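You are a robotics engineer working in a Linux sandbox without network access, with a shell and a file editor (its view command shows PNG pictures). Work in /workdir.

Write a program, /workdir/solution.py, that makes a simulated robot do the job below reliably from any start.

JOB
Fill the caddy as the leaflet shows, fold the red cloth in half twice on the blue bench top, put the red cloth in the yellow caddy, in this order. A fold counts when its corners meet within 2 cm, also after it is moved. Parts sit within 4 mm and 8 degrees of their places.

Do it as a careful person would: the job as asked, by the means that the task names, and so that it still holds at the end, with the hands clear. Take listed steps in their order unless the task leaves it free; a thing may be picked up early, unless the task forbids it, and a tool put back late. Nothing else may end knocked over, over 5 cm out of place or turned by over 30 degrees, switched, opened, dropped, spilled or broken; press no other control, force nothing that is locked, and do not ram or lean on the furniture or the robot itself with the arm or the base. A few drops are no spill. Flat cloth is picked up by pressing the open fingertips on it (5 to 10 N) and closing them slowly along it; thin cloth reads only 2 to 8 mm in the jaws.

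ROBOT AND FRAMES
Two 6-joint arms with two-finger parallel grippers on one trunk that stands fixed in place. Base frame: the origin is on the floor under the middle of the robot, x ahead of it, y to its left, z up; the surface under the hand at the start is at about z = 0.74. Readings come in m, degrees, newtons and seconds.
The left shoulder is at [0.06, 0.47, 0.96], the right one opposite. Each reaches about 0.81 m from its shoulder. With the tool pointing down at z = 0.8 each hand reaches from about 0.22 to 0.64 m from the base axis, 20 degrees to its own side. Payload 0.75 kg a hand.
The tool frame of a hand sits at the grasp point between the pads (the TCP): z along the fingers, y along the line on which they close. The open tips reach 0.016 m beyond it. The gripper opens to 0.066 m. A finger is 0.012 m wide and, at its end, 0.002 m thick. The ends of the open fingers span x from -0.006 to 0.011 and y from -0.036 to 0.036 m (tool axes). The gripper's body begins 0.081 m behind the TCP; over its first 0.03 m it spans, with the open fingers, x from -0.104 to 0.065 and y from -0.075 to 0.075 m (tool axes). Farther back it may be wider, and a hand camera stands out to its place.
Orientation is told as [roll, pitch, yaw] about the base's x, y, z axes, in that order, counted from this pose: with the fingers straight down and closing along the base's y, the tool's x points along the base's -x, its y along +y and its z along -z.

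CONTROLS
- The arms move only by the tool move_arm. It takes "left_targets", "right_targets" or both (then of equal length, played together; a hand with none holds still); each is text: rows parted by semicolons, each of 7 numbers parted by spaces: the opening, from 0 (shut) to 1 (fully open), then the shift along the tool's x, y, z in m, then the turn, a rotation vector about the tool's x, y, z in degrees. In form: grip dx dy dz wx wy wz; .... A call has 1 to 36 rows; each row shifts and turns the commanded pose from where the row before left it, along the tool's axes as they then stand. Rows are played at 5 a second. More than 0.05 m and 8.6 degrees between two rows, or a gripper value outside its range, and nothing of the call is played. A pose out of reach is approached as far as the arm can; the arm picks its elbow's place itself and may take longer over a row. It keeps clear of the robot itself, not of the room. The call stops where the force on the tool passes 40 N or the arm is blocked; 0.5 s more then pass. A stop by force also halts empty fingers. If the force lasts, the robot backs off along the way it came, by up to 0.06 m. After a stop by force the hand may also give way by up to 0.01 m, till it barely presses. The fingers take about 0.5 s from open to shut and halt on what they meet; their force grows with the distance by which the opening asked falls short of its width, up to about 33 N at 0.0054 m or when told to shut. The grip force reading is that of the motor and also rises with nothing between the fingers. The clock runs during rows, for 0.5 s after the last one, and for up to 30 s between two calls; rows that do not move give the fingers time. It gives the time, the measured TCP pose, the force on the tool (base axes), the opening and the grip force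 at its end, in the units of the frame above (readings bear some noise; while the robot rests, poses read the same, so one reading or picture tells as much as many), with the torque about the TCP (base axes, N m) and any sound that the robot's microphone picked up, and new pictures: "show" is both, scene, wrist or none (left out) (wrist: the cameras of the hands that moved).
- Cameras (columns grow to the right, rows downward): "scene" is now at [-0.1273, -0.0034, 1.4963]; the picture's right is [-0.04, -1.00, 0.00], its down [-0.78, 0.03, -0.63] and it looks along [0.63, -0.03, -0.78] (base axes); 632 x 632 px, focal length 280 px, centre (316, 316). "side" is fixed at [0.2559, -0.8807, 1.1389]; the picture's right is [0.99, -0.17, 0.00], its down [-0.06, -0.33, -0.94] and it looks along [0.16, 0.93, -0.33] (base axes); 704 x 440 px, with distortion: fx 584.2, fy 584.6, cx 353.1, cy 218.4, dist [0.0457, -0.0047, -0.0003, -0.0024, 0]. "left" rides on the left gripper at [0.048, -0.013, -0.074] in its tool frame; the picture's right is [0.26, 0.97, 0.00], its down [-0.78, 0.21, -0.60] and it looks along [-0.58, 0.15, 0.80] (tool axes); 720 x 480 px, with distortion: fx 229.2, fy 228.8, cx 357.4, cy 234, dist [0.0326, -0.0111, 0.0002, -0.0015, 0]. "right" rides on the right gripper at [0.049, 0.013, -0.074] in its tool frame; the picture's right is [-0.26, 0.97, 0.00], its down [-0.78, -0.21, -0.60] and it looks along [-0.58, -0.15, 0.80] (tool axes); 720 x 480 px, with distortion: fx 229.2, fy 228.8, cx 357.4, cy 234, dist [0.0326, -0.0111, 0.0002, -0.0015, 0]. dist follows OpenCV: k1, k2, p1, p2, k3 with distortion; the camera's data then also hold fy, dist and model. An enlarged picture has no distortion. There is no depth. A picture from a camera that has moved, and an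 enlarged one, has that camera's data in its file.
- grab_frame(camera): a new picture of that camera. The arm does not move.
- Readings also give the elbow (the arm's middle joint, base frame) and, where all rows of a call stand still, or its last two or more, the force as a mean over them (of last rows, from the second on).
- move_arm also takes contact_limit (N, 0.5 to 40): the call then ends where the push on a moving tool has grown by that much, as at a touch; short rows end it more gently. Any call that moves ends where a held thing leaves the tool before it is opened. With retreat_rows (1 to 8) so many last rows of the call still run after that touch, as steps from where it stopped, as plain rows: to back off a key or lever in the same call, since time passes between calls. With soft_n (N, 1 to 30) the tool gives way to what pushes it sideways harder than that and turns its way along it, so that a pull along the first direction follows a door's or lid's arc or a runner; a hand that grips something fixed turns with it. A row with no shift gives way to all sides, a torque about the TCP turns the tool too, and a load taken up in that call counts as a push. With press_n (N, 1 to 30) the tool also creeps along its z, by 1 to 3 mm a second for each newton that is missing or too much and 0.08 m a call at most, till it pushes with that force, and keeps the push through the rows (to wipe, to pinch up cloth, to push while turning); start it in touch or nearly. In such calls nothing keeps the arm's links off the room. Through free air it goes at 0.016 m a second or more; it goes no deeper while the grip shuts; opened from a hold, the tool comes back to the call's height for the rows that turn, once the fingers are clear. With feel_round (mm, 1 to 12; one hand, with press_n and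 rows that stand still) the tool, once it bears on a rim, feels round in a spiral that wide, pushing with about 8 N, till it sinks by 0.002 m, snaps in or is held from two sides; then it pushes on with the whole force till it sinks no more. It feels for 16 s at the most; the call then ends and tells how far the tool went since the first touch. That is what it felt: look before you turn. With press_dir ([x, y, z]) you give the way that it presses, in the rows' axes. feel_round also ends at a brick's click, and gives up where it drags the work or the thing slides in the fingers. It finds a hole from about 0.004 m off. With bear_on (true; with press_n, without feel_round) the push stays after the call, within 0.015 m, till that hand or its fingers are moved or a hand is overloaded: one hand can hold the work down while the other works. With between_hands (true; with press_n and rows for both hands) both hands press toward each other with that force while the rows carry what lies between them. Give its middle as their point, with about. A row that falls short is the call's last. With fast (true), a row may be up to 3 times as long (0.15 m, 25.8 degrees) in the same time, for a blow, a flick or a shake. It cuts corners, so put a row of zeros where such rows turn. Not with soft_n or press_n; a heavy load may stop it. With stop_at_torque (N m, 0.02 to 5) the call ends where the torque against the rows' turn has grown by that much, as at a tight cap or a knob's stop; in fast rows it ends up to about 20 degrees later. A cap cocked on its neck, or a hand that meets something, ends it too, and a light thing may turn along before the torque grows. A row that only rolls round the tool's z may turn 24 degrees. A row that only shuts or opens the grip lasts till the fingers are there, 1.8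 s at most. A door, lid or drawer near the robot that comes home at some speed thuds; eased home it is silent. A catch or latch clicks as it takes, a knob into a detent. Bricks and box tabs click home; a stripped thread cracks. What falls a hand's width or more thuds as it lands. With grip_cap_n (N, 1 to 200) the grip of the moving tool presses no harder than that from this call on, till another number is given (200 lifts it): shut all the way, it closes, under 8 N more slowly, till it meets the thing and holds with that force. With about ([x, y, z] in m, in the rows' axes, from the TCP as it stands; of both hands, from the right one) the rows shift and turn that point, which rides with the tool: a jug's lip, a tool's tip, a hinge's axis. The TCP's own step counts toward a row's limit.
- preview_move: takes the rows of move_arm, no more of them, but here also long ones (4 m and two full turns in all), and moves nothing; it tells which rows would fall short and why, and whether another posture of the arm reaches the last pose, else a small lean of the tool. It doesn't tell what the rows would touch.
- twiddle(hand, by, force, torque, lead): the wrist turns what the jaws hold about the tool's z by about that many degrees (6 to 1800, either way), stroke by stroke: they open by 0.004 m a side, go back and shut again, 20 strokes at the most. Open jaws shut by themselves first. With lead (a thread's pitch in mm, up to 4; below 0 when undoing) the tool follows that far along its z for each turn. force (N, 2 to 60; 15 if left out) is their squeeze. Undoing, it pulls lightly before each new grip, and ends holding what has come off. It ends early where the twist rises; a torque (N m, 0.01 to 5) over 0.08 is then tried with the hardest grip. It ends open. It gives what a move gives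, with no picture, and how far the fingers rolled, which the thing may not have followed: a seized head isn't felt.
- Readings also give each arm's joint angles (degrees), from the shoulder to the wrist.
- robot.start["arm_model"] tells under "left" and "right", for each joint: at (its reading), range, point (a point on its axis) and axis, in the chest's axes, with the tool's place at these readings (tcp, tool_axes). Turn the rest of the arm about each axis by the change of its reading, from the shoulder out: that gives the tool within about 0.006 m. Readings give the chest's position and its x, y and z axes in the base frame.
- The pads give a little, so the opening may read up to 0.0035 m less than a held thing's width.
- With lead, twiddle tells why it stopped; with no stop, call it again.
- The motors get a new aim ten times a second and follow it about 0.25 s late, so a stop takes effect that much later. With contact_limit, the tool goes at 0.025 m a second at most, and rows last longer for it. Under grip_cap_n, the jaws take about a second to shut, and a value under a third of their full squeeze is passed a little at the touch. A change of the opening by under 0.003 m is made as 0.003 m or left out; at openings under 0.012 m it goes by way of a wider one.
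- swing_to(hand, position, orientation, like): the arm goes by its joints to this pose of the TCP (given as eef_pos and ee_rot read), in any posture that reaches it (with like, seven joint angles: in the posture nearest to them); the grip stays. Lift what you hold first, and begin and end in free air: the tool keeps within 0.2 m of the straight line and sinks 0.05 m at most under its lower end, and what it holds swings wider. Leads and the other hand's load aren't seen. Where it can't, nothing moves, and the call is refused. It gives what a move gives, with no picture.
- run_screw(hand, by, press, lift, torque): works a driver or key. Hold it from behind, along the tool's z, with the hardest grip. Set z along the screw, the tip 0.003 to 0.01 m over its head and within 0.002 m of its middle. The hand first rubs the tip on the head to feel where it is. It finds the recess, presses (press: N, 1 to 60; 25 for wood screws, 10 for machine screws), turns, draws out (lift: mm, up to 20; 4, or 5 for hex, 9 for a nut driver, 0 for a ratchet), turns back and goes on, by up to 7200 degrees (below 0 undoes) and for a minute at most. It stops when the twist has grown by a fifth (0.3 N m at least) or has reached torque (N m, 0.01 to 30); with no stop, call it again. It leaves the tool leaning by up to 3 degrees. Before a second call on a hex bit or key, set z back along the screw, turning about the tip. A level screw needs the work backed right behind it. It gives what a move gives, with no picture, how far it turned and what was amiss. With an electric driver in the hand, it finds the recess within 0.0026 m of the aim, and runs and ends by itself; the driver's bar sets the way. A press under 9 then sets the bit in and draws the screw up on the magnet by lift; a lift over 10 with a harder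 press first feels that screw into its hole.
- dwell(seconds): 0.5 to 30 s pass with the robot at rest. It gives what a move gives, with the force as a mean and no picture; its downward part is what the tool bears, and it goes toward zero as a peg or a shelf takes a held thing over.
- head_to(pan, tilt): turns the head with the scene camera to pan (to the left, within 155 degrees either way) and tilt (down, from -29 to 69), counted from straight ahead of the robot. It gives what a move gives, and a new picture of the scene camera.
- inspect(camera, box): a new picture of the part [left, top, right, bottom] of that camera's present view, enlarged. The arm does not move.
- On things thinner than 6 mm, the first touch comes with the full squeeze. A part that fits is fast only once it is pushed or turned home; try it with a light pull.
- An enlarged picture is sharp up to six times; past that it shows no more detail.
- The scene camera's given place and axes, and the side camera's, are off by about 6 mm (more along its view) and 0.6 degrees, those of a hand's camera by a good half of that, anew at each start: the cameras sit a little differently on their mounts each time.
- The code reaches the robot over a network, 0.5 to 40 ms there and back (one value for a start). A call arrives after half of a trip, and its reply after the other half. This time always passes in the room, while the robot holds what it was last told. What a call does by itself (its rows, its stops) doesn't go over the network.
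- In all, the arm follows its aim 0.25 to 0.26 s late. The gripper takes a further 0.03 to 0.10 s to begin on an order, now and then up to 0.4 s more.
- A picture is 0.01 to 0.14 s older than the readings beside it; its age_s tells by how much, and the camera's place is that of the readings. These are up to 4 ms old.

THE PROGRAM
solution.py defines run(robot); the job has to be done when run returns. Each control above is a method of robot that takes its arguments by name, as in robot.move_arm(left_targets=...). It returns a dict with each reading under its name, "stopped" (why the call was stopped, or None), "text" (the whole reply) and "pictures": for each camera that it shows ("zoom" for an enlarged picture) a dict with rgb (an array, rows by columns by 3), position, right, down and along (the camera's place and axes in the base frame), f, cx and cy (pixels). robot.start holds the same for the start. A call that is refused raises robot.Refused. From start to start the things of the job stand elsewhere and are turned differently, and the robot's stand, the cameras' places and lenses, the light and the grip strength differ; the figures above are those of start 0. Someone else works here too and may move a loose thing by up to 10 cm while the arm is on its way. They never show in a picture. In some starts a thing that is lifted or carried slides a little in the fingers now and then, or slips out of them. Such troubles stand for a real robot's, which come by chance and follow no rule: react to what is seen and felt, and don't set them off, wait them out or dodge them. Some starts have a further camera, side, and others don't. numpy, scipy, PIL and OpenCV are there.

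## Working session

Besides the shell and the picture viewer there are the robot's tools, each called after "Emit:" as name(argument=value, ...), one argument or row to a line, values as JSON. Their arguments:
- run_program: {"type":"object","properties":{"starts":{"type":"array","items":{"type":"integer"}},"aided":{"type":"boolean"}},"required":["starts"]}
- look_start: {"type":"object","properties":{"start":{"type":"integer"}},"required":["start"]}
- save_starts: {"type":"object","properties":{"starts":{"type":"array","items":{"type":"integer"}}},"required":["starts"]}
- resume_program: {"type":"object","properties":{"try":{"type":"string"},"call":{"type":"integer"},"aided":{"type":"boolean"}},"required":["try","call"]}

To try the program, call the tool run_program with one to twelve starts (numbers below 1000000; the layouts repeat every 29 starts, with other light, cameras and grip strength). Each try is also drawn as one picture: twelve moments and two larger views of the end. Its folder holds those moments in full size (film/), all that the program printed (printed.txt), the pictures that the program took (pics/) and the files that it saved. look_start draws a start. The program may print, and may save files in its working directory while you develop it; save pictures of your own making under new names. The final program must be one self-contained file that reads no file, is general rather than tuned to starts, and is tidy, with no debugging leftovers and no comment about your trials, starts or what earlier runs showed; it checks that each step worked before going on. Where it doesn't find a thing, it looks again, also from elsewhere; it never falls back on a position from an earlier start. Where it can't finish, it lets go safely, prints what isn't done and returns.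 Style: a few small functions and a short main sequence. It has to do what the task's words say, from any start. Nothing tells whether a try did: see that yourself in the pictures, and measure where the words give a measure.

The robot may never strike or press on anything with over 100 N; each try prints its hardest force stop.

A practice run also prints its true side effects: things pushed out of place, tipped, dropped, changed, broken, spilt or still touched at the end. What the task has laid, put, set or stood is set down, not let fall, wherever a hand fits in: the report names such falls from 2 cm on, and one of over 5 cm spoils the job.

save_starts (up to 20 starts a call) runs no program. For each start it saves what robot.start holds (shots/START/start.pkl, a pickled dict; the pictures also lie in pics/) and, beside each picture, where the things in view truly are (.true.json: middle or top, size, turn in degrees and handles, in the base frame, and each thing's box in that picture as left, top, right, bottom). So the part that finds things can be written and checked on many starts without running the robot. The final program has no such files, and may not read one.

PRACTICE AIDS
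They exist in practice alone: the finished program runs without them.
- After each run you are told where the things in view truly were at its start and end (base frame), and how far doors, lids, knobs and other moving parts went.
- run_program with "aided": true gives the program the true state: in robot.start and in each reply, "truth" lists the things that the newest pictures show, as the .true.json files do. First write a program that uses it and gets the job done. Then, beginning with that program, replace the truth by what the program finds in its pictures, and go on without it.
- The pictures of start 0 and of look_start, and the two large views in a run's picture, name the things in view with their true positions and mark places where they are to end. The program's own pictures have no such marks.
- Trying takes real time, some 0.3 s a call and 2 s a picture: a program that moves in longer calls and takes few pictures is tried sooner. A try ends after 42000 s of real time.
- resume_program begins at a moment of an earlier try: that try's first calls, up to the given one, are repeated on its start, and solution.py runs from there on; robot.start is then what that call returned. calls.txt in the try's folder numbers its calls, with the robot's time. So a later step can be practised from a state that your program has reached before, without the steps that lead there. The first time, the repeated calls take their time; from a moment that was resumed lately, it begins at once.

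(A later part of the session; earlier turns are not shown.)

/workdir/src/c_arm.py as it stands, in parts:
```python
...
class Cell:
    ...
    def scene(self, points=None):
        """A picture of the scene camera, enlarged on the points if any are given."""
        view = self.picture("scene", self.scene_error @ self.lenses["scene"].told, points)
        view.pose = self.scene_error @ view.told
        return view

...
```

```bash
cd /workdir && cat src/w_cloth.py src/v_cloth.py src/u_cloth.py src/q_cloth.py src/p_cloth.py; grep -n "def firm" -A14 src/t_cloth.py; cat src/e24.py src/r2.py src/r4.py src/e11.py
```

```text
def tip_pose(point, yaw, tilt=0.0, roll=0.0):
    return frame(turn(along(yaw) * roll) @ tool_pose(point, yaw, tilt)[:3, :3], point) @ inv(TIP)
def tip(arm): return (arm.hand() @ TIP)[:3, 3]
def own(cell): return apply(cell.G, TRUTH['red cloth']['own_corners'])
def rel(cell,tag):
    c=own(cell); print(tag,'rel',((c-c[0])*1e3).round().astype(int).tolist(),'SPREAD',spread(c),'open',TRUTH['red cloth']['lies_open'])
def hover(arm,P,o):
    arm.swing(eased(arm,shifted(P,UP*.13))); arm.jaws(1)
    if o is not None: sight_cloth(arm,o)
def nip(cell,H,op,n=8,drift=np.zeros(3)):
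    light={}
    for a,P in H.items():
        a.jaws(op); light[a]=a.press(P,n); say(a,'press',P)
    ops=np.linspace(op,.18,int((op-.18)/.06)+1)[1:]
    squeeze(cell,{a:[(shifted(a.aim,drift*(1-x/op)-UP*.0002*(i%2)),x) for i,x in enumerate(ops)] for a in H})
    print('half',[(a.reading('finger_gap'),a.reading('gripper_force')) for a in H])
    squeeze(cell,{a:[(shifted(light[a],drift*.8),.18),(shifted(light[a],drift+UP*.0005),.18),(shifted(light[a],drift+UP*.0005),0)] for a in H})
    for i,x in enumerate((.07,.09,.055,.12,.03,0)):
        weak=[a for a in H if a.reading('gripper_force')<14]
        if not weak or not x: break
        was=[(a.reading('finger_gap'),a.reading('gripper_force')) for a in weak]
        squeeze(cell,{a:[(a.aim,x),(a.aim,0)] for a in weak}); print('FIRM',x,was,[(a.reading('finger_gap'),a.reading('gripper_force')) for a in weak])
    for a,P in H.items(): print('NIP',a.side[0],i,a.reading('finger_gap'),a.reading('gripper_force'),(gap(shifted(P,drift),a.hand())*U).round(1))
    if min(a.reading('finger_gap') for a in H)<.0012: raise Trouble('no cloth')
def hang_and_lay(cell,H,way,goal,depth,pull,tag,roll=15,comb=.04,low=.008,extra=.03,opn=.45):
    F=line(H,way)
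    rel={a:shifted(inv(F)@P,np.array([0,1,0])*np.sign((inv(F)@P@TIP)[1,3])*pull/2) for a,P in H.items()}
    hang=depth-.023; drag=hang+extra
    def at(G,x,z,roll=0,s=1): return {a:eased(a,G@nudge([x,0,z,0,rad(roll),0])@blend(inv(F)@H[a],rel[a],s)) for a in H}
    def go(*ps): cell.move({a:[p[a] for p in ps] for a in H},step=.02)
    top=goal@frame(origin=(-drag,0,0))
    go(at(F,0,.02,0,.3)); cloth(cell,tag+'low')
    go(at(F,0,depth/2),at(blend(F,top,.1),0,depth),*[at(blend(F,top,s),0,depth+.02) for s in (.25,.5,.75,1)])
    cloth(cell,tag+'up'); print('gaps',[a.reading('finger_gap') for a in H])
    go(*[at(goal,-drag*(1-s),h,roll*s) for s,h in ((0,hang+.005),(.25,hang-.02),(.45,hang*.68),(.65,hang*.44),(.85,hang*.2),(1,low))])
    squeeze(cell,{a:[(a.aim,.25),(a.aim,opn)] for a in H})
    go(at(goal,comb,low+.004,roll),at(goal,comb+.005,.04,roll),at(goal,comb,.13,roll))
    for a in H: a.park()
    o=see(cell,tag+'done'); return o
def first(cell,mid,rho,op=.7,inset=.019,n=8,off=0,way=1,pull=.02,**k):
    L,R=cell.arms; o=see(cell); c=corners_of(o); c[:,2]=BENCH+.001
    X=unit(c[3]+c[2]-c[0]-c[1]); hx=heading(X)
    A=(c[1]+c[2])/2; B=(c[0]+c[3])/2; Y=unit(B-A); M=(A+B)/2-X*off; A=edge(o,M,-Y)+Y*inset; B=edge(o,M,Y)-Y*inset
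    H={L:at_tip(B,hx-np.pi/2,fit_tilt(L,[B],hx-np.pi/2,6)),R:at_tip(A,hx+np.pi/2,fit_tilt(R,[A],hx+np.pi/2,6))}
    for a in H: hover(a,H[a],o)
    nip(cell,H,op,n)
    r=rho+np.pi*(way<0)
    o=hang_and_lay(cell,H,X*way,frame(turn(UP*r),np.r_[mid,BENCH+.001]+along(r)*.052),.15,pull,tag='1',**k)
    c=own(cell); X=along(rho); Y=np.cross(UP,X)
    print('FOLD1 dx',round((c[3]-c[0])@X*1e3),round((c[2]-c[1])@X*1e3),'dy',round((c[3]-c[0])@Y*1e3),round((c[2]-c[1])@Y*1e3),'top',TRUTH['red cloth']['top_z'],TRUTH['red cloth']['lies_open'])
    return o

def lean(P,bearing,angle): return about_tip(P,np.cross(UP,along(bearing))*angle)

def flip7(cell,o,d=.025,inR=.02,top=.175,drag=.07,endL=50,hl=.012,tail=.03,tiltR=35,out=(0,1)):
    L,R=cell.arms; M,X,Y=strip(o); hx=heading(X); c=corners_of(o); c[:,2]=BENCH; c0=own(cell)
    bis=unit(X-Y); C=c0[[1,2]].mean(0); C[2]=BENCH; g=C-bis*d; yaw=heading(bis)
    t=next(t for t in rad(np.arange(-20,45,1)) if L.reaches(tip_pose(g,yaw,t))); print('tiltL',np.degrees(t))
    PL=tip_pose(g+UP*.008*abs(np.sin(t)),yaw,t); hover(L,PL,o); nip(cell,{L:PL},1,6); L.look(); a=tip(L); a[2]=BENCH
    P1=shifted(lean(PL,hx+rad(80),rad(40)),UP*.02); L.move(shifted(PL,UP*.008),eased(L,P1),step=.02); L.look(); o1=see(cell,'Lheld')
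    c1=corners_of(o1); c1[:,2]=BENCH; print('moved',((c1[1]-c[1])*1e3).round())
    B=edge(o1,c1[1]+Y*(inR+.005)+X*.03,-X); B+=Y*((c1[1]-B)@Y+inR)+X*.011; B[2]=BENCH+.005
    PR=tip_pose(B,hx+np.pi/2,rad(tiltR)); R.swing(shifted(PR,UP*.1-Y*.06-X*.02)); R.jaws(1); sight_cloth(R,o); R.move(shifted(PR,UP*.03)); nip(cell,{R:PR},.6,5); R.look()
    b=tip(R); b[2]=BENCH; wide=(a-b)@X; print('wide',wide,'off',(a-b)@Y)
    fwd=unit(X+Y)
    def lpose(p,s):
        E=tip_pose(p,heading(-fwd),rad(endL)); return eased(L,blend(frame(P1[:3,:3],p),E@TIP,s)@inv(TIP))
    def pair(p,s,u=1):
        q=p-X*wide
        return lpose(p,s),eased(R,blend(frame(PR[:3,:3],q),lean(tip_pose(q,hx),hx+rad(215),rad(42))@TIP,u)@inv(TIP))
    def go(*ps): cell.move({L:[p[0] for p in ps],R:[p[1] for p in ps]},step=.02)
    go(pair(a+UP*.025,0,0)); go(pair(a+UP*.06,.1,.2),pair(a+UP*.11-Y*drag*.3,.2,.6),pair(a+UP*top-Y*drag,.4))
    o2=see(cell,'top'); L.look(); R.look()
    t4=own(cell); low=t4[[0,3]].mean(0); print('seen',((corners_of(o2)[3]-low)*1e3).round(),'corner-tip',((t4[[1,2]]-tip(L))*1e3).round().tolist())
    e=low-fwd*tail; e[2]=BENCH; D=e-tip(L); D[2]=0; print('D',D)
    path=[pair(e-D*(1-s)+UP*h,w) for s,h,w in ((.3,top*.92,.6),(.55,top*.72,.8),(.8,top*.42,1),(1,.025,1))]
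    go(*path); say(L,'down',path[-1][0]); say(R,'down',path[-1][1]); cloth(cell,'down'); R.look()
    Q=path[-1][1]; squeeze(cell,{R:[(R.aim,.25),(R.aim,.6)]}); R.move(eased(R,shifted(Q,UP*.03-X*.01)),eased(R,shifted(Q,-Y*.05+UP*.12-X*.02)),step=.02); R.park()
    P=lpose(e+UP*hl,1); L.move(P,step=.01); L.settle(P,.002,3); say(L,'laid',P); L.look(); cloth(cell,'laid')
    squeeze(cell,{L:[(L.aim,x) for x in (.25,.5,.75,1)]}); L.look(); cloth(cell,'open',False)
    L.move(shifted(P,(fwd*out[0]+UP*out[1])*.05),shifted(P,fwd*.05+UP*.14),step=.015); L.park()
    o=see(cell,'2done'); rel(cell,'2'); return o
def scoop_at(cell,a,E,hx,tilt,op,roll=3,clear=.005,n=7,side=1,keep=1):
    """side=1: the edge faces -Y"""
    Y=along(hx+np.pi/2)*side; half=op*.033
    for i in range(3):
        g=E+Y*(half-clear)+UP*(half*np.sin(rad(roll))+.008*np.sin(tilt))
        P=tip_pose(g,hx,tilt,rad(roll)*side); a.move(shifted(P,UP*.03))
        try: nip(cell,{a:P},op,n,Y*half*keep); return shifted(P,Y*half*keep)
        except Trouble as t:
            print('RETRY',t); a.stopped=False; a.jaws(.3); a.move(shifted(a.hand(),UP*.03)); op+=.05; half=op*.033; roll+=1
    raise Trouble('no scoop')
def roll_over(cell,o,op=.65,inset=.018,al=35,h=.05,hl=.014,lean=45,tail=0,roll=4,hold=.5,turnby=0,pics=1):
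    L,R=cell.arms; M,X,Y=strip(o); hx=heading(X); c=corners_of(o); c[:,2]=BENCH; c0=own(cell)
    B=edge(o,c[1]+X*inset+Y*.03,-Y); B[2]=BENCH; hs=hx-rad(turnby)
    t=next(t for t in rad(np.arange(0,45,1)) if L.reaches(tip_pose(B+Y*.018,hs,t,rad(roll)))); print('tiltL',np.degrees(t))
    hover(L,tip_pose(B+Y*.02,hs,t),o); scoop_at(cell,L,B,hs,t,op,roll); L.look(); a=tip(L); a[2]=BENCH
    C=c0[[1,2]].mean(0); C[2]=BENCH; g=a-C; print('g',g)
    def pose(s,alpha,z,lean):
        """the fold crosses the open edge at s from the corner, at an angle alpha"""
        n=along(hx+np.pi/2-rad(alpha)); p=a+2*((C+Y*s-a)@n)*n
        return eased(L,tip_pose(p+UP*z,hx-rad(2*alpha)*min(1,lean/30),0,-rad(lean)))
    L.move(eased(L,tip_pose(a+UP*.02,hs,t)),step=.02)
    n=along(hx+np.pi/2-rad(al))
    L.move(eased(L,tip_pose(a+UP*h+n*.025,hx-rad(al),0,-rad(25))),pose(.12,al,h,lean),step=.02); cloth(cell,'a'); L.look()
    print('corner-tip',((own(cell)[[1,2]]-tip(L))*1e3).round().tolist(),L.reading('finger_gap'))
    L.move(pose(.16,al*.85,h,lean),pose(.185,al*hold,h,lean),step=.02); cloth(cell,'b')
    L.move(pose(.19,al*hold*.4,h*.8,lean),step=.02); cloth(cell,'c'); low=own(cell)[[0,3]].mean(0)
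    e=low+X*(g@X)-Y*(g@Y+tail); e[2]=BENCH
    P=tip_pose(e+UP*hl,hx,0,-rad(lean)); L.move(shifted(P,UP*.012),P,step=.015); L.settle(P,.002,2); say(L,'laid',P); cloth(cell,'laid'); L.look()
    L.jaws(.3,.6,.6); L.look(); cloth(cell,'open',False)
    L.move(shifted(P,Y*.05+UP*.015),shifted(P,Y*.07+UP*.12),step=.02); L.park()
    o=see(cell,'2done'); rel(cell,'2'); return o
def slide(cell,o,goal=(.35,.05),n=4,inset=.03,op=1,spin=0):
    L,R=cell.arms; M,X,Y=strip(o); hx=heading(X); E=edge(o,M,-Y); E[2]=BENCH
    P=tip_pose(E+Y*inset+UP*.005,hx-np.pi/2); hover(L,P,o); L.jaws(op)
    light=L.press(P,n); say(L,'press',P); cloth(cell,'pressed')
    Q=tip_pose(np.r_[goal,BENCH]+along(np.pi/2+rad(spin))*inset+UP*.005,rad(spin)-np.pi/2)
    L.move(blend(P,Q,.5),step=.015); say(L,'half',blend(P,Q,.5)); cloth(cell,'half')
    L.move(Q,step=.015); say(L,'end',Q); cloth(cell,'end')
    cell.play({L:[(shifted(L.aim,UP*.02),op),(shifted(L.aim,UP*.04),op)]}); L.move(L.raised(Q,.12)); L.park()
    o=see(cell,'slid'); rel(cell,'slid'); return o
def pick(cell,o,op=.7,keep=1,clear=.005,roll=3,n=7,where=0,top=.215):
    L,R=cell.arms; M,X,Y=strip(o); hx=heading(X); E=edge(o,M+X*where,-Y); E[2]=BENCH; far=edge(o,M,Y)
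    t=next(t for t in rad(np.arange(0,45,1)) if R.stretch(tip_pose(E+Y*.03,hx,t,rad(roll)))<.58); print('tiltR',np.degrees(t))
    hover(R,tip_pose(E+Y*.02,hx,t),o); P=scoop_at(cell,R,E,hx,t,op,roll,clear,n,keep=keep); R.look(); a=tip(R); a[2]=BENCH
    R.move(eased(R,tip_pose(a+UP*.03,hx,t)),step=.02); cloth(cell,'lift'); R.look()
    R.move(eased(R,tip_pose(a+UP*.09,hx,t)),step=.02); cloth(cell,'lift2')
    R.move(eased(R,tip_pose(a+UP*.16,hx,t)),eased(R,tip_pose(a+UP*top-Y*.02,hx,t)),step=.02); cloth(cell,'hang'); rel(cell,'hang'); R.look(); print(tip(R),R.reading('finger_gap'))
    return hx
def lay(cell,hx,length=.17,end=.085,lean=25,out=.02):
    L,R=cell.arms; C=cell.caddy; cell.cbox=caddy_corners(C,.08)+UP*.04
    way=min((C[:3,1],-C[:3,1]),key=lambda w:w@along(hx+np.pi/2)); mid=apply(C,[-.028,0,FLOOR]); yaw=heading(way)+np.pi/2
    def at(s,z,lean=0): return eased(R,tip_pose(mid+way*s+UP*z,yaw,0,rad(lean)))
    R.move(eased(R,shifted(R.hand(),UP*.1)),at(-.12-out,length+.14),at(-.12-out,length+.02),step=.03); cloth(cell,'over')
    R.move(at(-.12-out,length-.005),at(-.08,length-.012),at(-.03,length*.75,lean*.4),step=.015); cloth(cell,'drag')
    R.move(at(.02,length*.45,lean*.8),at(.06,length*.2,lean),at(end,.016,lean),step=.015); cloth(cell,'laid'); rel(cell,'laid')
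    R.jaws(.2,.35,.35); R.move(at(end+.012,.04,lean),at(end,.16,0),step=.02); R.park(); cloth(cell,'in'); rel(cell,'in')
    print('in caddy',(apply(inv(C),own(cell))*1e3).round().tolist())
def corner_grip(cell,a,o,which,op=.9,clear=.004,roll=3,n=8,keep=1):
    c=corners_of(o); c[:,2]=BENCH; C=c[which]; u=unit(unit(c[which-1]-C)+unit(c[which-3]-C))
    yaw=heading(u)-np.pi/2; side=1
    if np.cos(yaw-a.bearing(C))<0: yaw+=np.pi; side=-1
    t=next(t for t in rad(np.arange(0,45,1)) if a.stretch(tip_pose(C+u*.04,yaw,t,rad(roll)*side))<.58); print('tilt',np.degrees(t),C,u)
    hover(a,tip_pose(C+u*.03,yaw,t),o); P=scoop_at(cell,a,C,yaw,t,op,roll,clear,n,side=side,keep=keep); a.look()
    return u,yaw,t,side
def hang_test(cell,o,arm='right',which=2,top=.25,flip=1,lean=30,**k):
    a=getattr(cell,arm); u,yaw,t,side=corner_grip(cell,a,o,which,**k); p=tip(a); p[2]=BENCH; print('corner-tip',((own(cell)-tip(a))*1e3).round().tolist())
    def at(s,z,lean=0): return eased(a,tip_pose(p+u*s+UP*z,yaw,t*max(0,1-z/.1),rad(lean)*side))
    a.move(at(0,.03),step=.02); cloth(cell,'lift'); a.look()
    a.move(at(.01,.09),at(.04,.15),step=.02); cloth(cell,'lift2')
    a.move(at(.07,top),step=.02); cloth(cell,'hang'); rel(cell,'hang'); a.look(); print(tip(a),a.reading('finger_gap'))
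    s0,w=(-.06,1) if flip else (.2,-1)
    a.move(at(s0,top),step=.02); a.move(at(s0+w*.02,.19),at(s0+w*.08,.15,-w*lean*.4),step=.015); cloth(cell,'drag')
    a.move(at(s0+w*.14,.1,-w*lean*.8),at(s0+w*.19,.05,-w*lean),at(s0+w*.23,.014,-w*lean),step=.015); cloth(cell,'laid'); rel(cell,'laid')
    a.jaws(.2,.4,.4); a.move(at(s0+w*.26,.03,-w*lean),at(s0+w*.26,.14),step=.02); a.park(); cloth(cell,'in'); rel(cell,'in')
EX,EY=np.eye(3)[:2]
def intool(cell,arm,tag=''): print(tag,'corners in tool',(apply(inv(arm.hand()@TIP),own(cell))*1e3).round().astype(int).tolist(),arm.reading('finger_gap'),arm.reading('gripper_force'))
def to_edge(cell,o,brink,over=.04,x=.45,n=4):
    L=cell.left; M,X,Y=strip(o); E=edge(o,M,Y); E[2]=BENCH; inset=.062
    P=tip_pose(E-Y*inset+UP*.005,heading(Y)); hover(L,P,o)
    L.press(P,n); Q=tip_pose((x,brink+over-inset,BENCH+.005),np.pi/2)
    L.move(shifted(Q,-EY*.08),Q,step=.015); say(L,'end',Q); cloth(cell,'end')
    cell.play({L:[(shifted(L.aim,UP*.02),1),(shifted(L.aim,UP*.04),1)]}); L.move(L.raised(Q,.1))
def face_grip(cell,x,brink,roll=48,psi=60,out=.015):
    L=cell.left; across=tip_pose((0,0,0),rad(psi),0,-rad(roll))[:3,1]*-1; f=along(rad(psi-90))
    def pose(back,z,w): return tip_pose(np.array([x,brink+out,BENCH+z])-f*back+across*w/2,rad(psi),0,-rad(roll))
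    L.carry(pose(.05,.06,.066)); L.move(pose(.05,-.03,.066),step=.02); L.look(); L.move(pose(0,-.03,.066),step=.015); L.settle(pose(0,-.03,.066)); say(L,'under',pose(0,-.03,.066)); L.look()
    ws=np.linspace(.066,.016,9)[1:]; zs=np.linspace(-.03,.002,9)[1:]
    squeeze(cell,{L:list(zip(L.aims([pose(0,z,w) for z,w in zip(zs,ws)]),ws/.066))}); L.look()
    squeeze(cell,{L:[(L.aim,0),(L.aim,0)]}); firm(cell,[L]); say(L,'shut'); L.look(); cloth(cell,'shut'); intool(cell,L)
def raise_it(cell,at=(.38,.05,1.08),lean=22):
    L=cell.left; p=tip(L); T=L.hand()@TIP
    H=tip_pose(p+[0,-.09,.25],rad(30),rad(15))@TIP
    L.move(*[frame(blend(T,H,w)[:3,:3],p+[.4*y,-y,z])@inv(TIP) for y,z,w in ((0,.04,.1),(.02,.1,.4),(.05,.18,.8),(.09,.27,1))],step=.02)
    cloth(cell,'hang'); intool(cell,L)
    cell.cbox=np.array(at)+np.array([[0,.15,.08],[0,-.25,-.26],[.05,0,.1]])
    P=tip_pose(at,-np.pi/2,rad(lean)); L.carry(P); L.settle(P); cloth(cell,'shown'); intool(cell,L)
def hand_over(cell,lean=70,apart=.038,spin=180,slope=38):
    L,R=cell.arms; A=turn(EX*rad(slope))@np.c_[-EY,np.cross(-UP,-EY),-UP]; g=tip(L)+A[:,0]*apart
    P=tip_pose(g,np.pi/2,rad(lean)); P=P@TIP@frame(turn(UP*rad(spin)))@inv(TIP)
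    R.swing(P@frame(origin=(0,0,-.1))); R.jaws(1); R.move(P@frame(origin=(0,0,-.04))); R.look(); R.move(P,step=.015); R.settle(P); say(R,'there',P); R.look(); cloth(cell,'there')
    squeeze(cell,{R:[(R.aim,x) for x in (.8,.6,.4,.2,0,0)]}); firm(cell,[R]); say(R,'shut',P); R.look(); cloth(cell,'both'); intool(cell,L)
    hold=inv(frame(A,tip(R)))@R.hand()
    squeeze(cell,{L:[(L.aim,x) for x in (.2,.4,.6)]}); L.move(L.hand()@frame(origin=(0,0,-.05)),step=.015); L.move(shifted(L.hand(),EY*.12)); cloth(cell,'let go'); R.move(about_tip(R.hand(),-EX*rad(28))); L.park(); cloth(cell,'handed'); rel(cell,'handed')
    intool(cell,R); return hold
def lay_in(cell,hold,L=.165,roll=42,off=.008):
    R=cell.right; C=cell.caddy; cell.cbox=caddy_corners(C,.05)+UP*.04
    def at(s,z,r):
        way=C[:3,1]*w; a=C[:3,0]*side; mid=apply(C,[-.028,0,FLOOR])-a*off
        return eased(R,frame(turn(np.cross(UP,way)*rad(r))@np.c_[a,np.cross(-UP,a),-UP],mid+way*s+UP*z)@hold)
    opts=[]
    for w,side in itertools.product((1,-1),(1,-1)):
        try: q=np.degrees([R.posture(at(*k)) for k in ((-.07,L+.14,15),(-.06,L,18),(.078,.014,roll))]); print(w,side,q.round().tolist()); opts.append((np.abs(q[:,5]).max()+np.abs(q[:,4]).max(),w,side))
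        except Trouble as t: print(w,side,t)
    _,w,side=min(opts)
    R.carry(at(-.07,L+.14,15)); R.move(at(-.07,L+.03,15),step=.02); cloth(cell,'over'); print((apply(inv(C),TRUTH['red cloth']['corners'])*1e3).round().tolist())
    R.move(at(-.06,L,18),at(-.02,L*.88,25),step=.015); cloth(cell,'touch')
    R.move(at(.025,L*.66,32),at(.06,L*.35,38),step=.015); cloth(cell,'half')
    P=at(.078,.014,roll); R.move(P,step=.015); say(R,'laid',P); cloth(cell,'laid'); rel(cell,'laid'); R.look()
    squeeze(cell,{R:[(R.aim,.2),(R.aim,.3)]}); P=R.hand(); R.move(P@frame(origin=(0,0,-.05)),R.raised(P@frame(origin=(0,0,-.06)),.1),step=.015); R.park(); cloth(cell,'in'); rel(cell,'in')
    print('in caddy',(apply(inv(C),own(cell))*1e3).round().tolist())
def edge_test(cell,o,a=.028,**k):
    brink=apply(cell.G,[.4,.005+.615,.74])[1]; L=cell.left
    cell.lenses['scene']=View(cell.call('head_to',pan=30,tilt=50)['pictures']['scene']); cell.cbox=np.array([[.3,.72,.7],[.55,.35,.74],[.45,.6,1.0],[.3,.35,.74]])
    to_edge(cell,o,brink); cloth(cell,'slid'); rel(cell,'slid')
    face_grip(cell,own(cell)[:,0].min()+a,brink); raise_it(cell); hold=hand_over(cell)
    cell.lenses['scene']=View(cell.call('head_to',pan=0,tilt=50)['pictures']['scene']); lay_in(cell,hold,**k)
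def corner_grip(cell,x,brink,roll=45,psi=45,out=.015):
    L=cell.left; across=tip_pose((0,0,0),rad(psi),0,-rad(roll))[:3,1]*-1; f=along(rad(-20))
    def pose(back,z,w): return tip_pose(np.array([x,brink+out,BENCH+z])-f*back+across*w/2,rad(psi),0,-rad(roll))
    L.carry(pose(.055,.06,.066)); L.move(pose(.055,-.028,.066),step=.02); L.move(pose(0,-.028,.066),step=.015); L.settle(pose(0,-.028,.066)); say(L,'under',pose(0,-.028,.066)); L.look()
    ws=np.linspace(.066,.016,9)[1:]; zs=np.linspace(-.028,.002,9)[1:]
    squeeze(cell,{L:list(zip(L.aims([pose(0,z,w) for z,w in zip(zs,ws)]),ws/.066))})
    squeeze(cell,{L:[(L.aim,0),(L.aim,0)]}); firm(cell,[L]); say(L,'shut'); L.look(); cloth(cell,'shut'); intool(cell,L)
def carry_in(cell,middle,off=.008,more=15):
    L=cell.left; T=L.hand()@TIP; p=T[:3,3]; v=(middle-p)*[1,1,0]; d=unit(v); length=norm(v)+.118; print('d',d,length)
    def at(F,s,z,lean=0): return F@frame(turn(np.cross(d,UP)*rad(lean))@T[:3,:3],-v+d*s+UP*z)@inv(TIP)
    A=frame(origin=(*middle[:2],BENCH)); B=cell.caddy@frame(origin=(-.028-off,0,FLOOR))
    arc=[(0,.05),(.1,.25),(.3,.55),(.55,.8),(.8,.97),(.9,1.2)]
    L.move(*[at(A,s*length*.85,z*length,more*z) for s,z in arc],step=.02); cloth(cell,'hang'); intool(cell,L)
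    cell.lenses['scene']=View(cell.call('head_to',pan=0,tilt=50)['pictures']['scene']); cell.cbox=np.r_[caddy_corners(cell.caddy,.03),caddy_corners(cell.caddy,.0)+UP*.16]
    way=[eased(L,at(B,s*length,z*length,more*min(z,1))) for s,z in [(.3,1.55),(.85,1.45),(.88,1.1),(.85,.98),(.75,.9),(.55,.72),(.33,.5),(.13,.27),(0,.07)]]
    print([round(L.stretch(P),3) for P in way],[round(np.degrees(np.arccos(-P[2,2]))) for P in way])
    L.move(eased(L,shifted(at(A,.76*length,1.55*length,more),-EY*.1)),way[0],way[1],way[2]); cloth(cell,'over'); print((apply(inv(cell.caddy),TRUTH['red cloth']['corners'])*1e3).round().tolist())
    L.move(*way[3:5],step=.015); cloth(cell,'touch')
    L.move(*way[5:7],step=.015); cloth(cell,'half')
    L.move(*way[7:],step=.015); say(L,'laid',way[-1]); cloth(cell,'laid'); rel(cell,'laid'); L.look()
    squeeze(cell,{L:[(L.aim,.2),(L.aim,.3)]}); L.look(); P=L.hand(); L.move(shifted(P,-d*.025+UP*.005),shifted(P,-d*.05+UP*.03),shifted(P,-d*.06+UP*.12),step=.015); L.park(); cloth(cell,'in'); rel(cell,'in')
    print('in caddy',(apply(inv(cell.caddy),own(cell))*1e3).round().tolist(),(apply(inv(cell.caddy),apply(cell.G,TRUTH['red cloth']['corners']))*1e3).round().tolist())
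def lay_test(cell,a=.028,**k):
    survey(cell); cell.cbox=np.array([[.22,.3,.74],[.5,0,.74]]); o=see(cell)
    brink=apply(cell.G,[.4,.005+.615,.74])[1]; L=cell.left
    to_edge(cell,o,brink,x=.42)
    cell.lenses['scene']=View(cell.call('head_to',pan=30,tilt=50)['pictures']['scene']); cell.cbox=np.array([[.3,.72,.7],[.55,.35,.74],[.45,.6,1.0],[.3,.35,.74]])
    cloth(cell,'slid'); rel(cell,'slid'); middle=apply(cell.G,TRUTH['red cloth']['corners']).mean(0)
    corner_grip(cell,own(cell)[:,0].min()+a,brink); carry_in(cell,middle,**k)
4:def firm(cell,arms):
5-    for x in (.07,.09,.055,.12):
6-        weak=[a for a in arms if a.reading('gripper_force')<14]
7-        if not weak: break
8-        was=[(a.reading('finger_gap'),a.reading('gripper_force')) for a in weak]
9-        squeeze(cell,{a:[(a.aim,x+a.reading('finger_gap')/.066-.05),(a.aim,0)] for a in weak}); print('FIRM',x,was,[(a.reading('finger_gap'),a.reading('gripper_force')) for a in weak])
10-def scoop3(cell,a,o,E,u,w0=.055,h=.0065,clear=.005,n=6,cap=22,end=.012):
11-    yaw=heading(u)-np.pi/2; side=1
12-    if np.cos(yaw-a.bearing(E))<0: yaw+=np.pi; side=-1
13-    I=E+u*(w0-clear); I[2]=BENCH+h
14-    def pose(w,t):
15-        r=min(np.arcsin(min(1,h/w)),rad(cap))
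16-        return tip_pose(I-(u*np.cos(r)+UP*np.sin(r))*w/2+UP*.008*np.sin(t),yaw,t,r*side)
17-    t=next(t for t in rad(np.arange(0,45,1)) if max(a.stretch(pose(w,t)) for w in (w0,end))<.58); print('tilt',np.degrees(t))
18-    P=pose(w0,t); hover(a,P,o); a.jaws(w0/.066); light=a.press(P,n); say(a,'press',P); a.look(); pushed=a.aim
@guarded
def run(robot):
    cell,k=begin(robot); L,R=cell.arms; rho=0
    way,kw={12:(-1,dict()),16:(-1,dict()),22:(-1,dict()),19:(1,dict()),21:(1,dict()),23:(1,dict())}[k]; print(way,kw)
    o=first(cell,(.39,.21),rho,way=way); save(cell)
    o=flip8(cell,o,way,**kw)
@guarded
def run(robot):
    cell,kw=again(robot); cell.cbox=np.array([[.22,.48,.74],[.55,.1,.74],[.45,.4,.95],[.22,.1,.9]])
    globals()[kw.pop('f')](cell,see(cell),**kw)
@guarded
def run(robot):
    cell,kw=again(robot)
    for a in cell.arms: a.grip=1
    globals()[kw.pop('f')](cell,**kw)
@guarded
def run(robot):
    cell=Cell(robot); _note(robot.start); survey(cell)
    if TRUTH: cell.G=to_scene(cell)
    for a in cell.arms: calibrate(a); a.park()
    fill(cell)
```

```bash
cd /workdir && cat lay.py lg.sh m5.py && grep -E "^(a|b|c|laid|open|2done|2 |g |corner|NIP|tiltL| cloth|sight)" runs/042_start23/log.txt | cut -c1-170 | head -30; python3 lay.py
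```

```text
import json,glob,numpy as np,cv2
def things(k):
    T={}
    for f in glob.glob(f'shots/{k}/pics/*.true.json'):
        j=json.load(open(f))
        for t in (j if isinstance(j,list) else j.get('things',j)): T[t['name']+('T' if 'top' in t else '')]=t
    return T
if __name__=='__main__':
  ims=[]
  for k in range(29):
    T=things(k); S=300; im=np.full((int(.75*S),int(1.3*S),3),255,np.uint8)
    px=lambda p:(int((0.55-p[1])*S),int((0.85-p[0])*S))
    def rect(c,sz,yaw,col,fill=-1):
        a=np.radians(yaw); R=np.array([[np.cos(a),-np.sin(a)],[np.sin(a),np.cos(a)]]); P=[px(np.array(c[:2])+R@(np.array(s)*sz[:2])/2) for s in ((1,1),(1,-1),(-1,-1),(-1,1))]
        cv2.fillPoly(im,[np.array(P)],col)
    b=T['blue bench topT']; rect(b['top'],np.array(b['size']),b['yaw'],(240,220,200))
    c=T['yellow caddy']; rect(c['centre'],np.array(c['size']),c['yaw'],(0,100,140)); d=T['yellow caddyT']; rect(d['top'],np.array(d['size']),d['yaw'],(60,220,240))
    for n in ('pen stand','leaflet'):
        if n in T: rect(T[n]['centre'],np.array(T[n]['size']),T[n]['yaw'],(120,120,120))
    cv2.fillPoly(im,[np.array([px(p) for p in T['red cloth']['own_corners']])],(120,120,240))
    for y in (.47,-.47): cv2.circle(im,px((.06,y)),int(.588*S),(0,160,0),1)
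    cv2.putText(im,str(k),(3,18),0,.6,(0,0,0),2); ims.append(im)
    print(k,c['centre'][:2],c['yaw'],end=' | ')
  ims+=[ims[0]*0]
  cv2.imwrite('v/a.png',np.vstack([np.hstack(ims[i:i+5]) for i in range(0,30,5)]))
#!/bin/bash
# lg.sh run pattern
for d in /workdir/runs/$1*; do echo "== $(basename $d)"; grep -E "$2" $d/log.txt | sed 's/array//g' | cut -c1-${3:-170}; done
import sys,glob,cv2,os,numpy as np
cv2.imwrite("v/a.png",np.zeros((8,8,3),np.uint8))
# m5.py height cols kinds run... : all pictures of these kinds, wrapped
h=int(sys.argv[1]); n=int(sys.argv[2]); ims=[]
for r in sys.argv[4:]:
  for d in sorted(glob.glob(f'runs/{r}*')):
    row=[]
    for f in sorted(glob.glob(d+'/pics/*.png')):
        if f.split('_')[-1][:-4] in sys.argv[3].split(',') and not f.split('/')[-1].startswith('000'):
            im=cv2.imread(f); w=im.shape[1]; 
            if w>im.shape[0]: im=im[40:340,210:510]
            im=cv2.resize(im,(h,h),interpolation=cv2.INTER_AREA); t=d[5:8]+':'+f.split('/')[-1][:3]
            cv2.putText(im,t,(3,14),0,0.45,(0,0,0),3); cv2.putText(im,t,(3,14),0,0.45,(0,255,255),1); row.append(im)
    ims+=row+[np.zeros((h,h,3),np.uint8)]*(-len(row)%n)
cv2.imwrite('v/a.png',np.vstack([np.hstack(ims[i:i+n]) for i in range(0,len(ims),n)]))
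 cloth [[313, 421, 3], [309, 39, 4], [317, 31, 1], [317, 403, 1]] 0.758 0.53
tiltL 0.0
sight left 113 151 [ 1.1  0.9 -1.2 -0.   0.1  0. ]
NIP l 0 0.0026 23.0 [-3.2 -3.9  0.1 -0.2  0.   0.1]
g [0.02 0.03 0.  ]
a cloth [[308, 408, 3], [418, 162, 94], [414, 158, 98], [316, 397, 1]] 0.838 0.42
corner-tip [[16.0, 26.0, 11.0], [12.0, 23.0, 15.0]] 0.0024
b cloth [[308, 408, 3], [428, 344, 84], [429, 337, 90], [316, 397, 1]] 0.83 0.34
c cloth [[308, 408, 3], [361, 394, 73], [366, 389, 79], [316, 397, 1]] 0.819 0.28
laid l t 108.5 [0.333 0.383 0.765] [-0.7 -0.7 -0.4 -0.1 -0.1 -0.2] F [-6.1, -0.3, 3.4] gap 0.0024 23.3
laid cloth [[302, 403, 3], [303, 388, 22], [310, 384, 28], [310, 393, 1]] 0.768 0.27
open cloth [[303, 405, 7], [301, 395, 8], [305, 392, 12], [310, 395, 1]] 0.761 0.27
2done cloth [[302, 433, 3], [298, 423, 3], [303, 419, 6], [310, 422, 1]] 0.761 0.28
2 rel [[0, 0, 0], [-4, -10, 0], [1, -14, 3], [8, -11, -2]] SPREAD 14 open 0.28
0 [0.455, -0.2] -90.0 | 1 [0.51, -0.227] -163.0 | 2 [0.509, -0.284] 104.0 | 3 [0.534, -0.249] 125.0 | 4 [0.44, -0.045] -177.0 | 5 [0.511, -0.257] 81.0 | 6 [0.56, -0.494] 119.0 | 7 [0.455, -0.35] -90.0 | 8 [0.557, -0.21] -130.0 | 9 [0.496, -0.358] 179.0 | 10 [0.455, -0.2] -90.0 | 11 [0.471, -0.299] 110.0 | 12 [0.474, -0.45] 75.0 | 13 [0.505, -0.15] -90.0 | 14 [0.455, -0.3] -90.0 | 15 [0.487, -0.394] 52.0 | 16 [0.507, -0.344] -121.0 | 17 [0.455, -0.2] -90.0 | 18 [0.51, -0.259] 139.0 | 19 [0.481, -0.324] -172.0 | 20 [0.539, -0.256] 178.0 | 21 [0.447, -0.406] 91.0 | 22 [0.526, -0.317] 172.0 | 23 [0.48, -0.354] 12.0 | 24 [0.483, -0.216] 166.0 | 25 [0.455, -0.2] -90.0 | 26 [0.473, -0.22] 0.0 | 27 [0.488, -0.237] 166.0 | 28 [0.565, -0.34] -178.0 | 
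```

View /workdir/v/a.png

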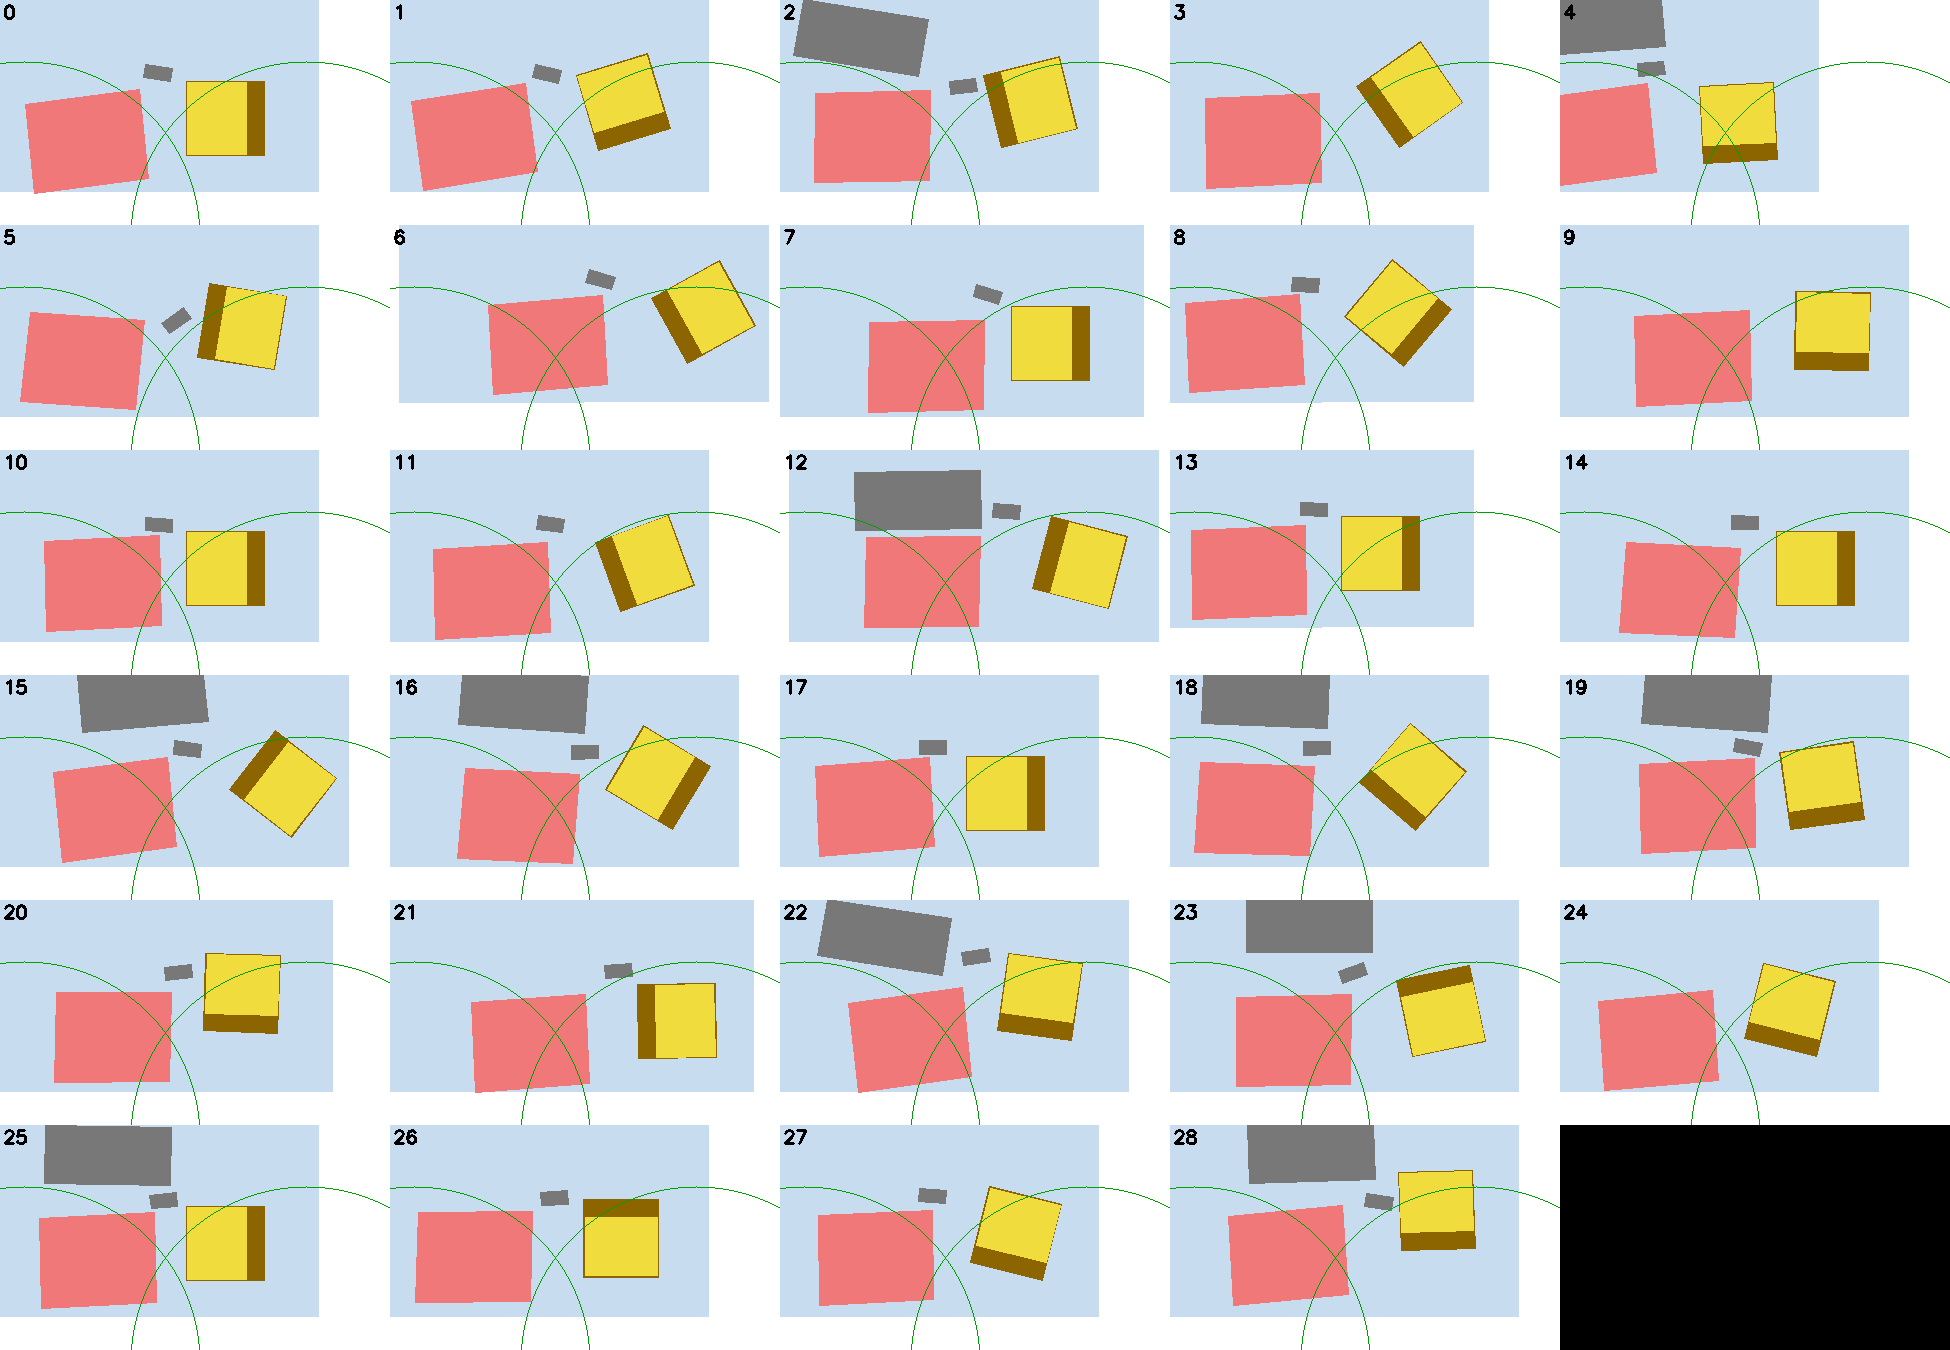

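```bash
cd /workdir && ls shots | sort -n | tr '\n' ' '; ls shots/4 shots/4/pics; python3 - <<'E'
import cv2,glob,numpy as np
ims=[]
for k in [4,0,1,2,3,5,6,7,8,9,11,12,13,15,16,18,19,20,21,22,23]:
    im=cv2.imread(glob.glob(f'shots/{k}/pics/*scene.png')[0])[150:470,0:270].copy(); cv2.putText(im,str(k),(3,18),0,.6,(0,255,255),2); ims.append(im)
cv2.imwrite('v/a.png',np.vstack([np.hstack(ims[i:i+7]) for i in range(0,21,7)]))
E
```

```text
0 1 2 3 4 5 6 7 8 9 10 11 12 13 14 15 16 17 18 19 20 21 22 23 24 25 26 27 28 29 30 31 32 33 34 35 36 37 38 39 shots/4:
pics
start.pkl

shots/4/pics:
000_left.json
000_left.png
000_left.true.json
000_right.json
000_right.png
000_right.true.json
000_scene.json
000_scene.png
000_scene.true.json
000_side.json
000_side.png
000_side.true.json
```

View /workdir/v/a.png

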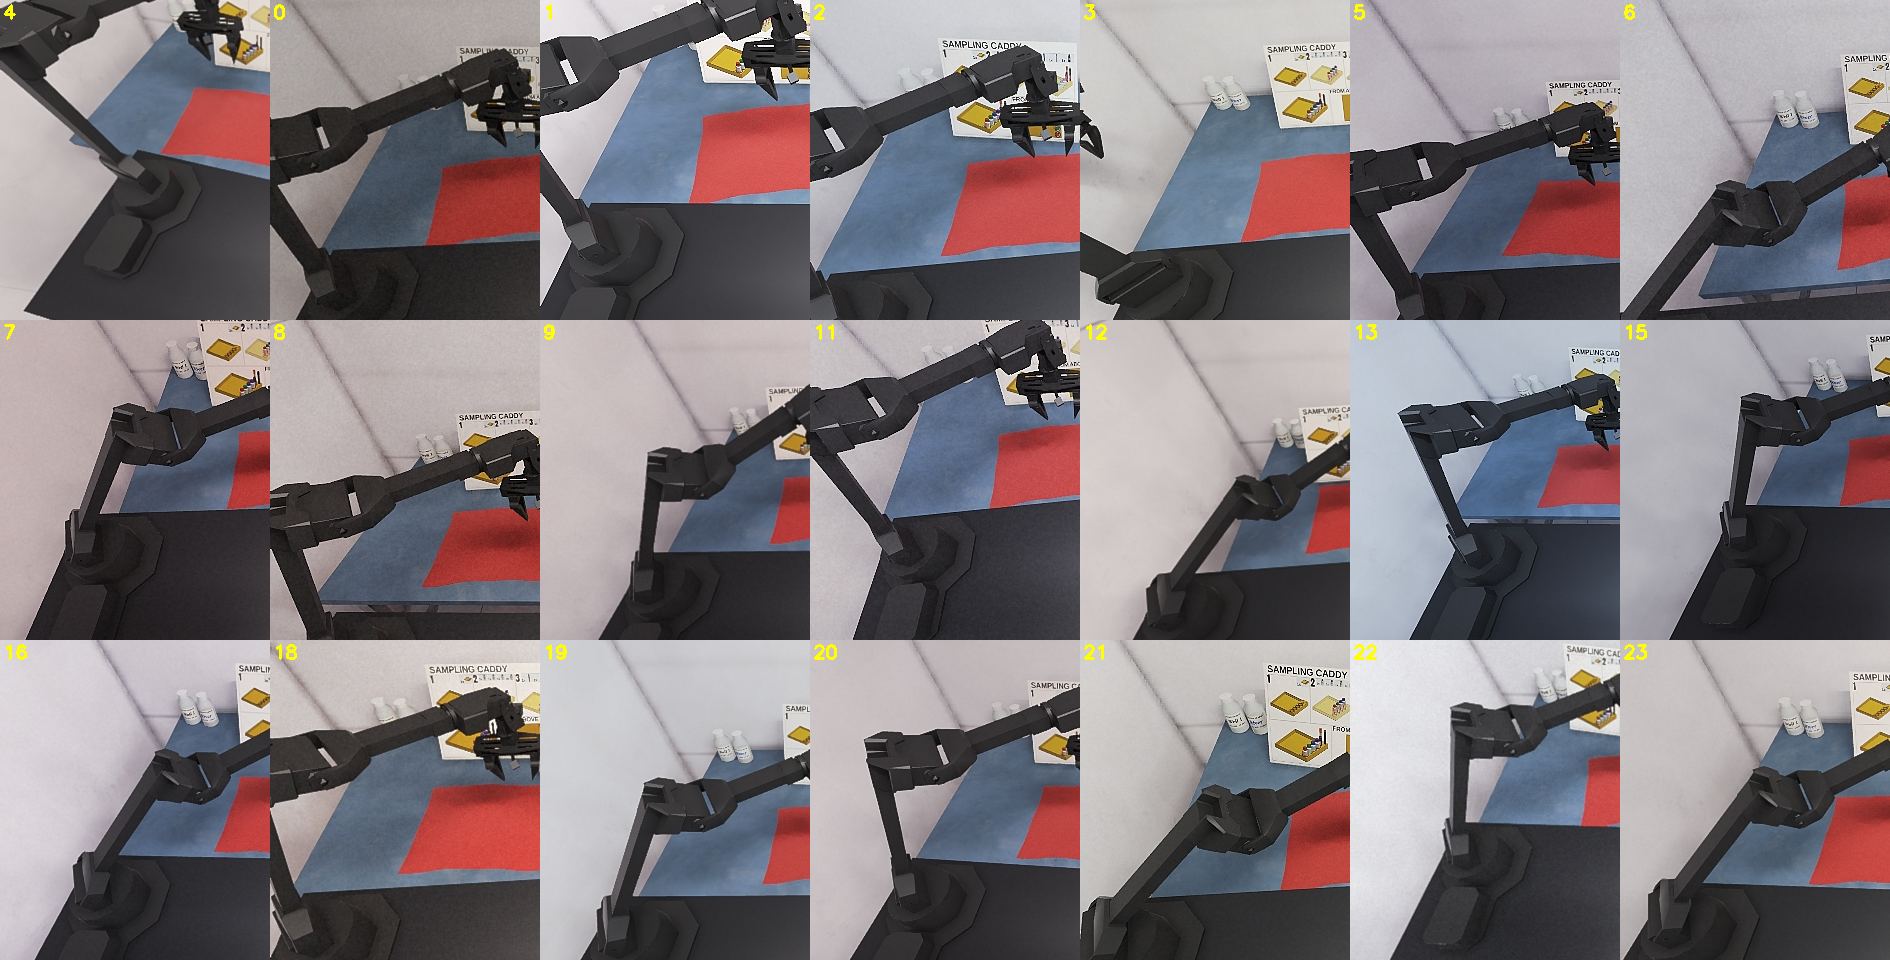

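```bash
cd /workdir && grep -E "rel|corners in tool|in caddy|under|shut|laid|STOP|^end|^d " runs/068_start23/log.txt | cut -c1-200; cat f1.py; grep -h "STOP" runs/0[3-6]*/log.txt | sed 's/STOP [0-9.]* //' | sed 's/[0-9.]\+/N/g' | sort | uniq -c | sort -rn | head -8 | cut -c1-260
```

```text
end l t 719.1 [0.42  0.611 0.76 ] [-0.1 -1.7 -0.6 -0.3  0.5 -0.7] F [-9.2, -5.0, 8.3] gap 0.0655 0.0
end cloth [[340, 679, -2], [336, 670, 2], [342, 666, 7], [348, 668, -3]] 0.76 0.27
slid rel [[0, 0, 0], [-4, -9, 6], [2, -12, 10], [8, -11, 1]] SPREAD 16 open 0.28
under l t 731.4 [0.369 0.64  0.745] [-0.4 -0.2 -1.7  0.   0.1  0.1] F [-5.1, -5.5, 6.3] gap 0.0655 0.0
shut l t 734.7 [0.359 0.655 0.762]  F [2.9, 2.7, -3.4] gap 0.0049 23.3
shut cloth [[347, 669, 36], [340, 662, 35], [345, 657, 35], [350, 662, 26]] 0.776 0.26
 corners in tool [[-3, 3, -39], [6, 3, -38], [6, -2, -33], [-1, 5, -27]] 0.0049 23.3
d [ 0.506 -0.862 -0.   ] 0.19630905395765974
 corners in tool [[-4, 2, -40], [5, 1, -39], [5, -2, -35], [-2, 3, -26]] 0.0041 23.2
laid l t 750.9 [ 0.382 -0.063  0.827] [ 16.2 -35.7  56.8  -3.3  -1.2  -0.1] F [3.3, -10.7, -10.3] gap 0.0041 23.2
laid cloth [[375, -47, 97], [367, -54, 97], [371, -59, 97], [378, -56, 88]] 0.837 0.23
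laid rel [[0, 0, 0], [-8, -7, 0], [-4, -12, 0], [3, -9, -9]] SPREAD 14 open 0.23
in rel [[0, 0, 0], [-2, -6, 1], [1, -12, 3], [8, -17, -1]] SPREAD 19 open 0.26
in caddy [[-84.0, 83.0, 7.0], [-86.0, 76.0, 8.0], [-82.0, 71.0, 10.0], [-74.0, 67.0, 6.0]] [[57.0, 67.0, 27.0], [-84.0, 83.0, 7.0], [-111.0, -92.0, 6.0], [35.0, -116.0, 22.0]]
import glob,re,sys,numpy as np
for r in sys.argv[1:]:
  for d in sorted(glob.glob(f'runs/{r}*')):
    t=open(d+'/log.txt').read()
    if 'FOLD1' not in t: continue
    t=t[:t.index('FOLD1')+60]
    g=lambda tag: np.array(eval(re.search(tag+r' cloth (\[\[.*?\]\])',t)[1]))
    c0,lo,up=g(''),g('1low'),g('1up')
    X=(c0[3]+c0[2]-c0[0]-c0[1])[:2]; X=X/np.linalg.norm(X)
    pl=[np.array(re.search(r'press %s t \S+ \[(.*?)\]'%s,t)[1].split(),float)*1e3 for s in 'lr']
    nip=[re.search(r'NIP %s (.*)'%s,t)[1] for s in 'lr']
    print(d[5:],re.search('FOLD1.*top \S+',t)[0][6:],'| pulled',((lo-c0)[:,:2]@X).round().astype(int),'| hang z',up[:,2],'gape',up[3,:2]-up[0,:2],up[2,:2]-up[1,:2],'| off',[round((p[:2]-c0[:,:2].mean(0))@X) for p in pl],'stops',t.count('STOP'))
     63 stopped in row N (left hand): the held thing left the tool; the commanded pose is now the measured one
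     29 stopped in row N (right hand): the held thing left the tool; the commanded pose is now the measured one
      3 stopped in row N (left hand): the force on the tool passed its limit at N N (the readings are from after the stop); the commanded pose is now the measured one
      1 stopped in row N (left hand): the arm was blocked (forearm on something outside); the commanded pose is now the measured one
```

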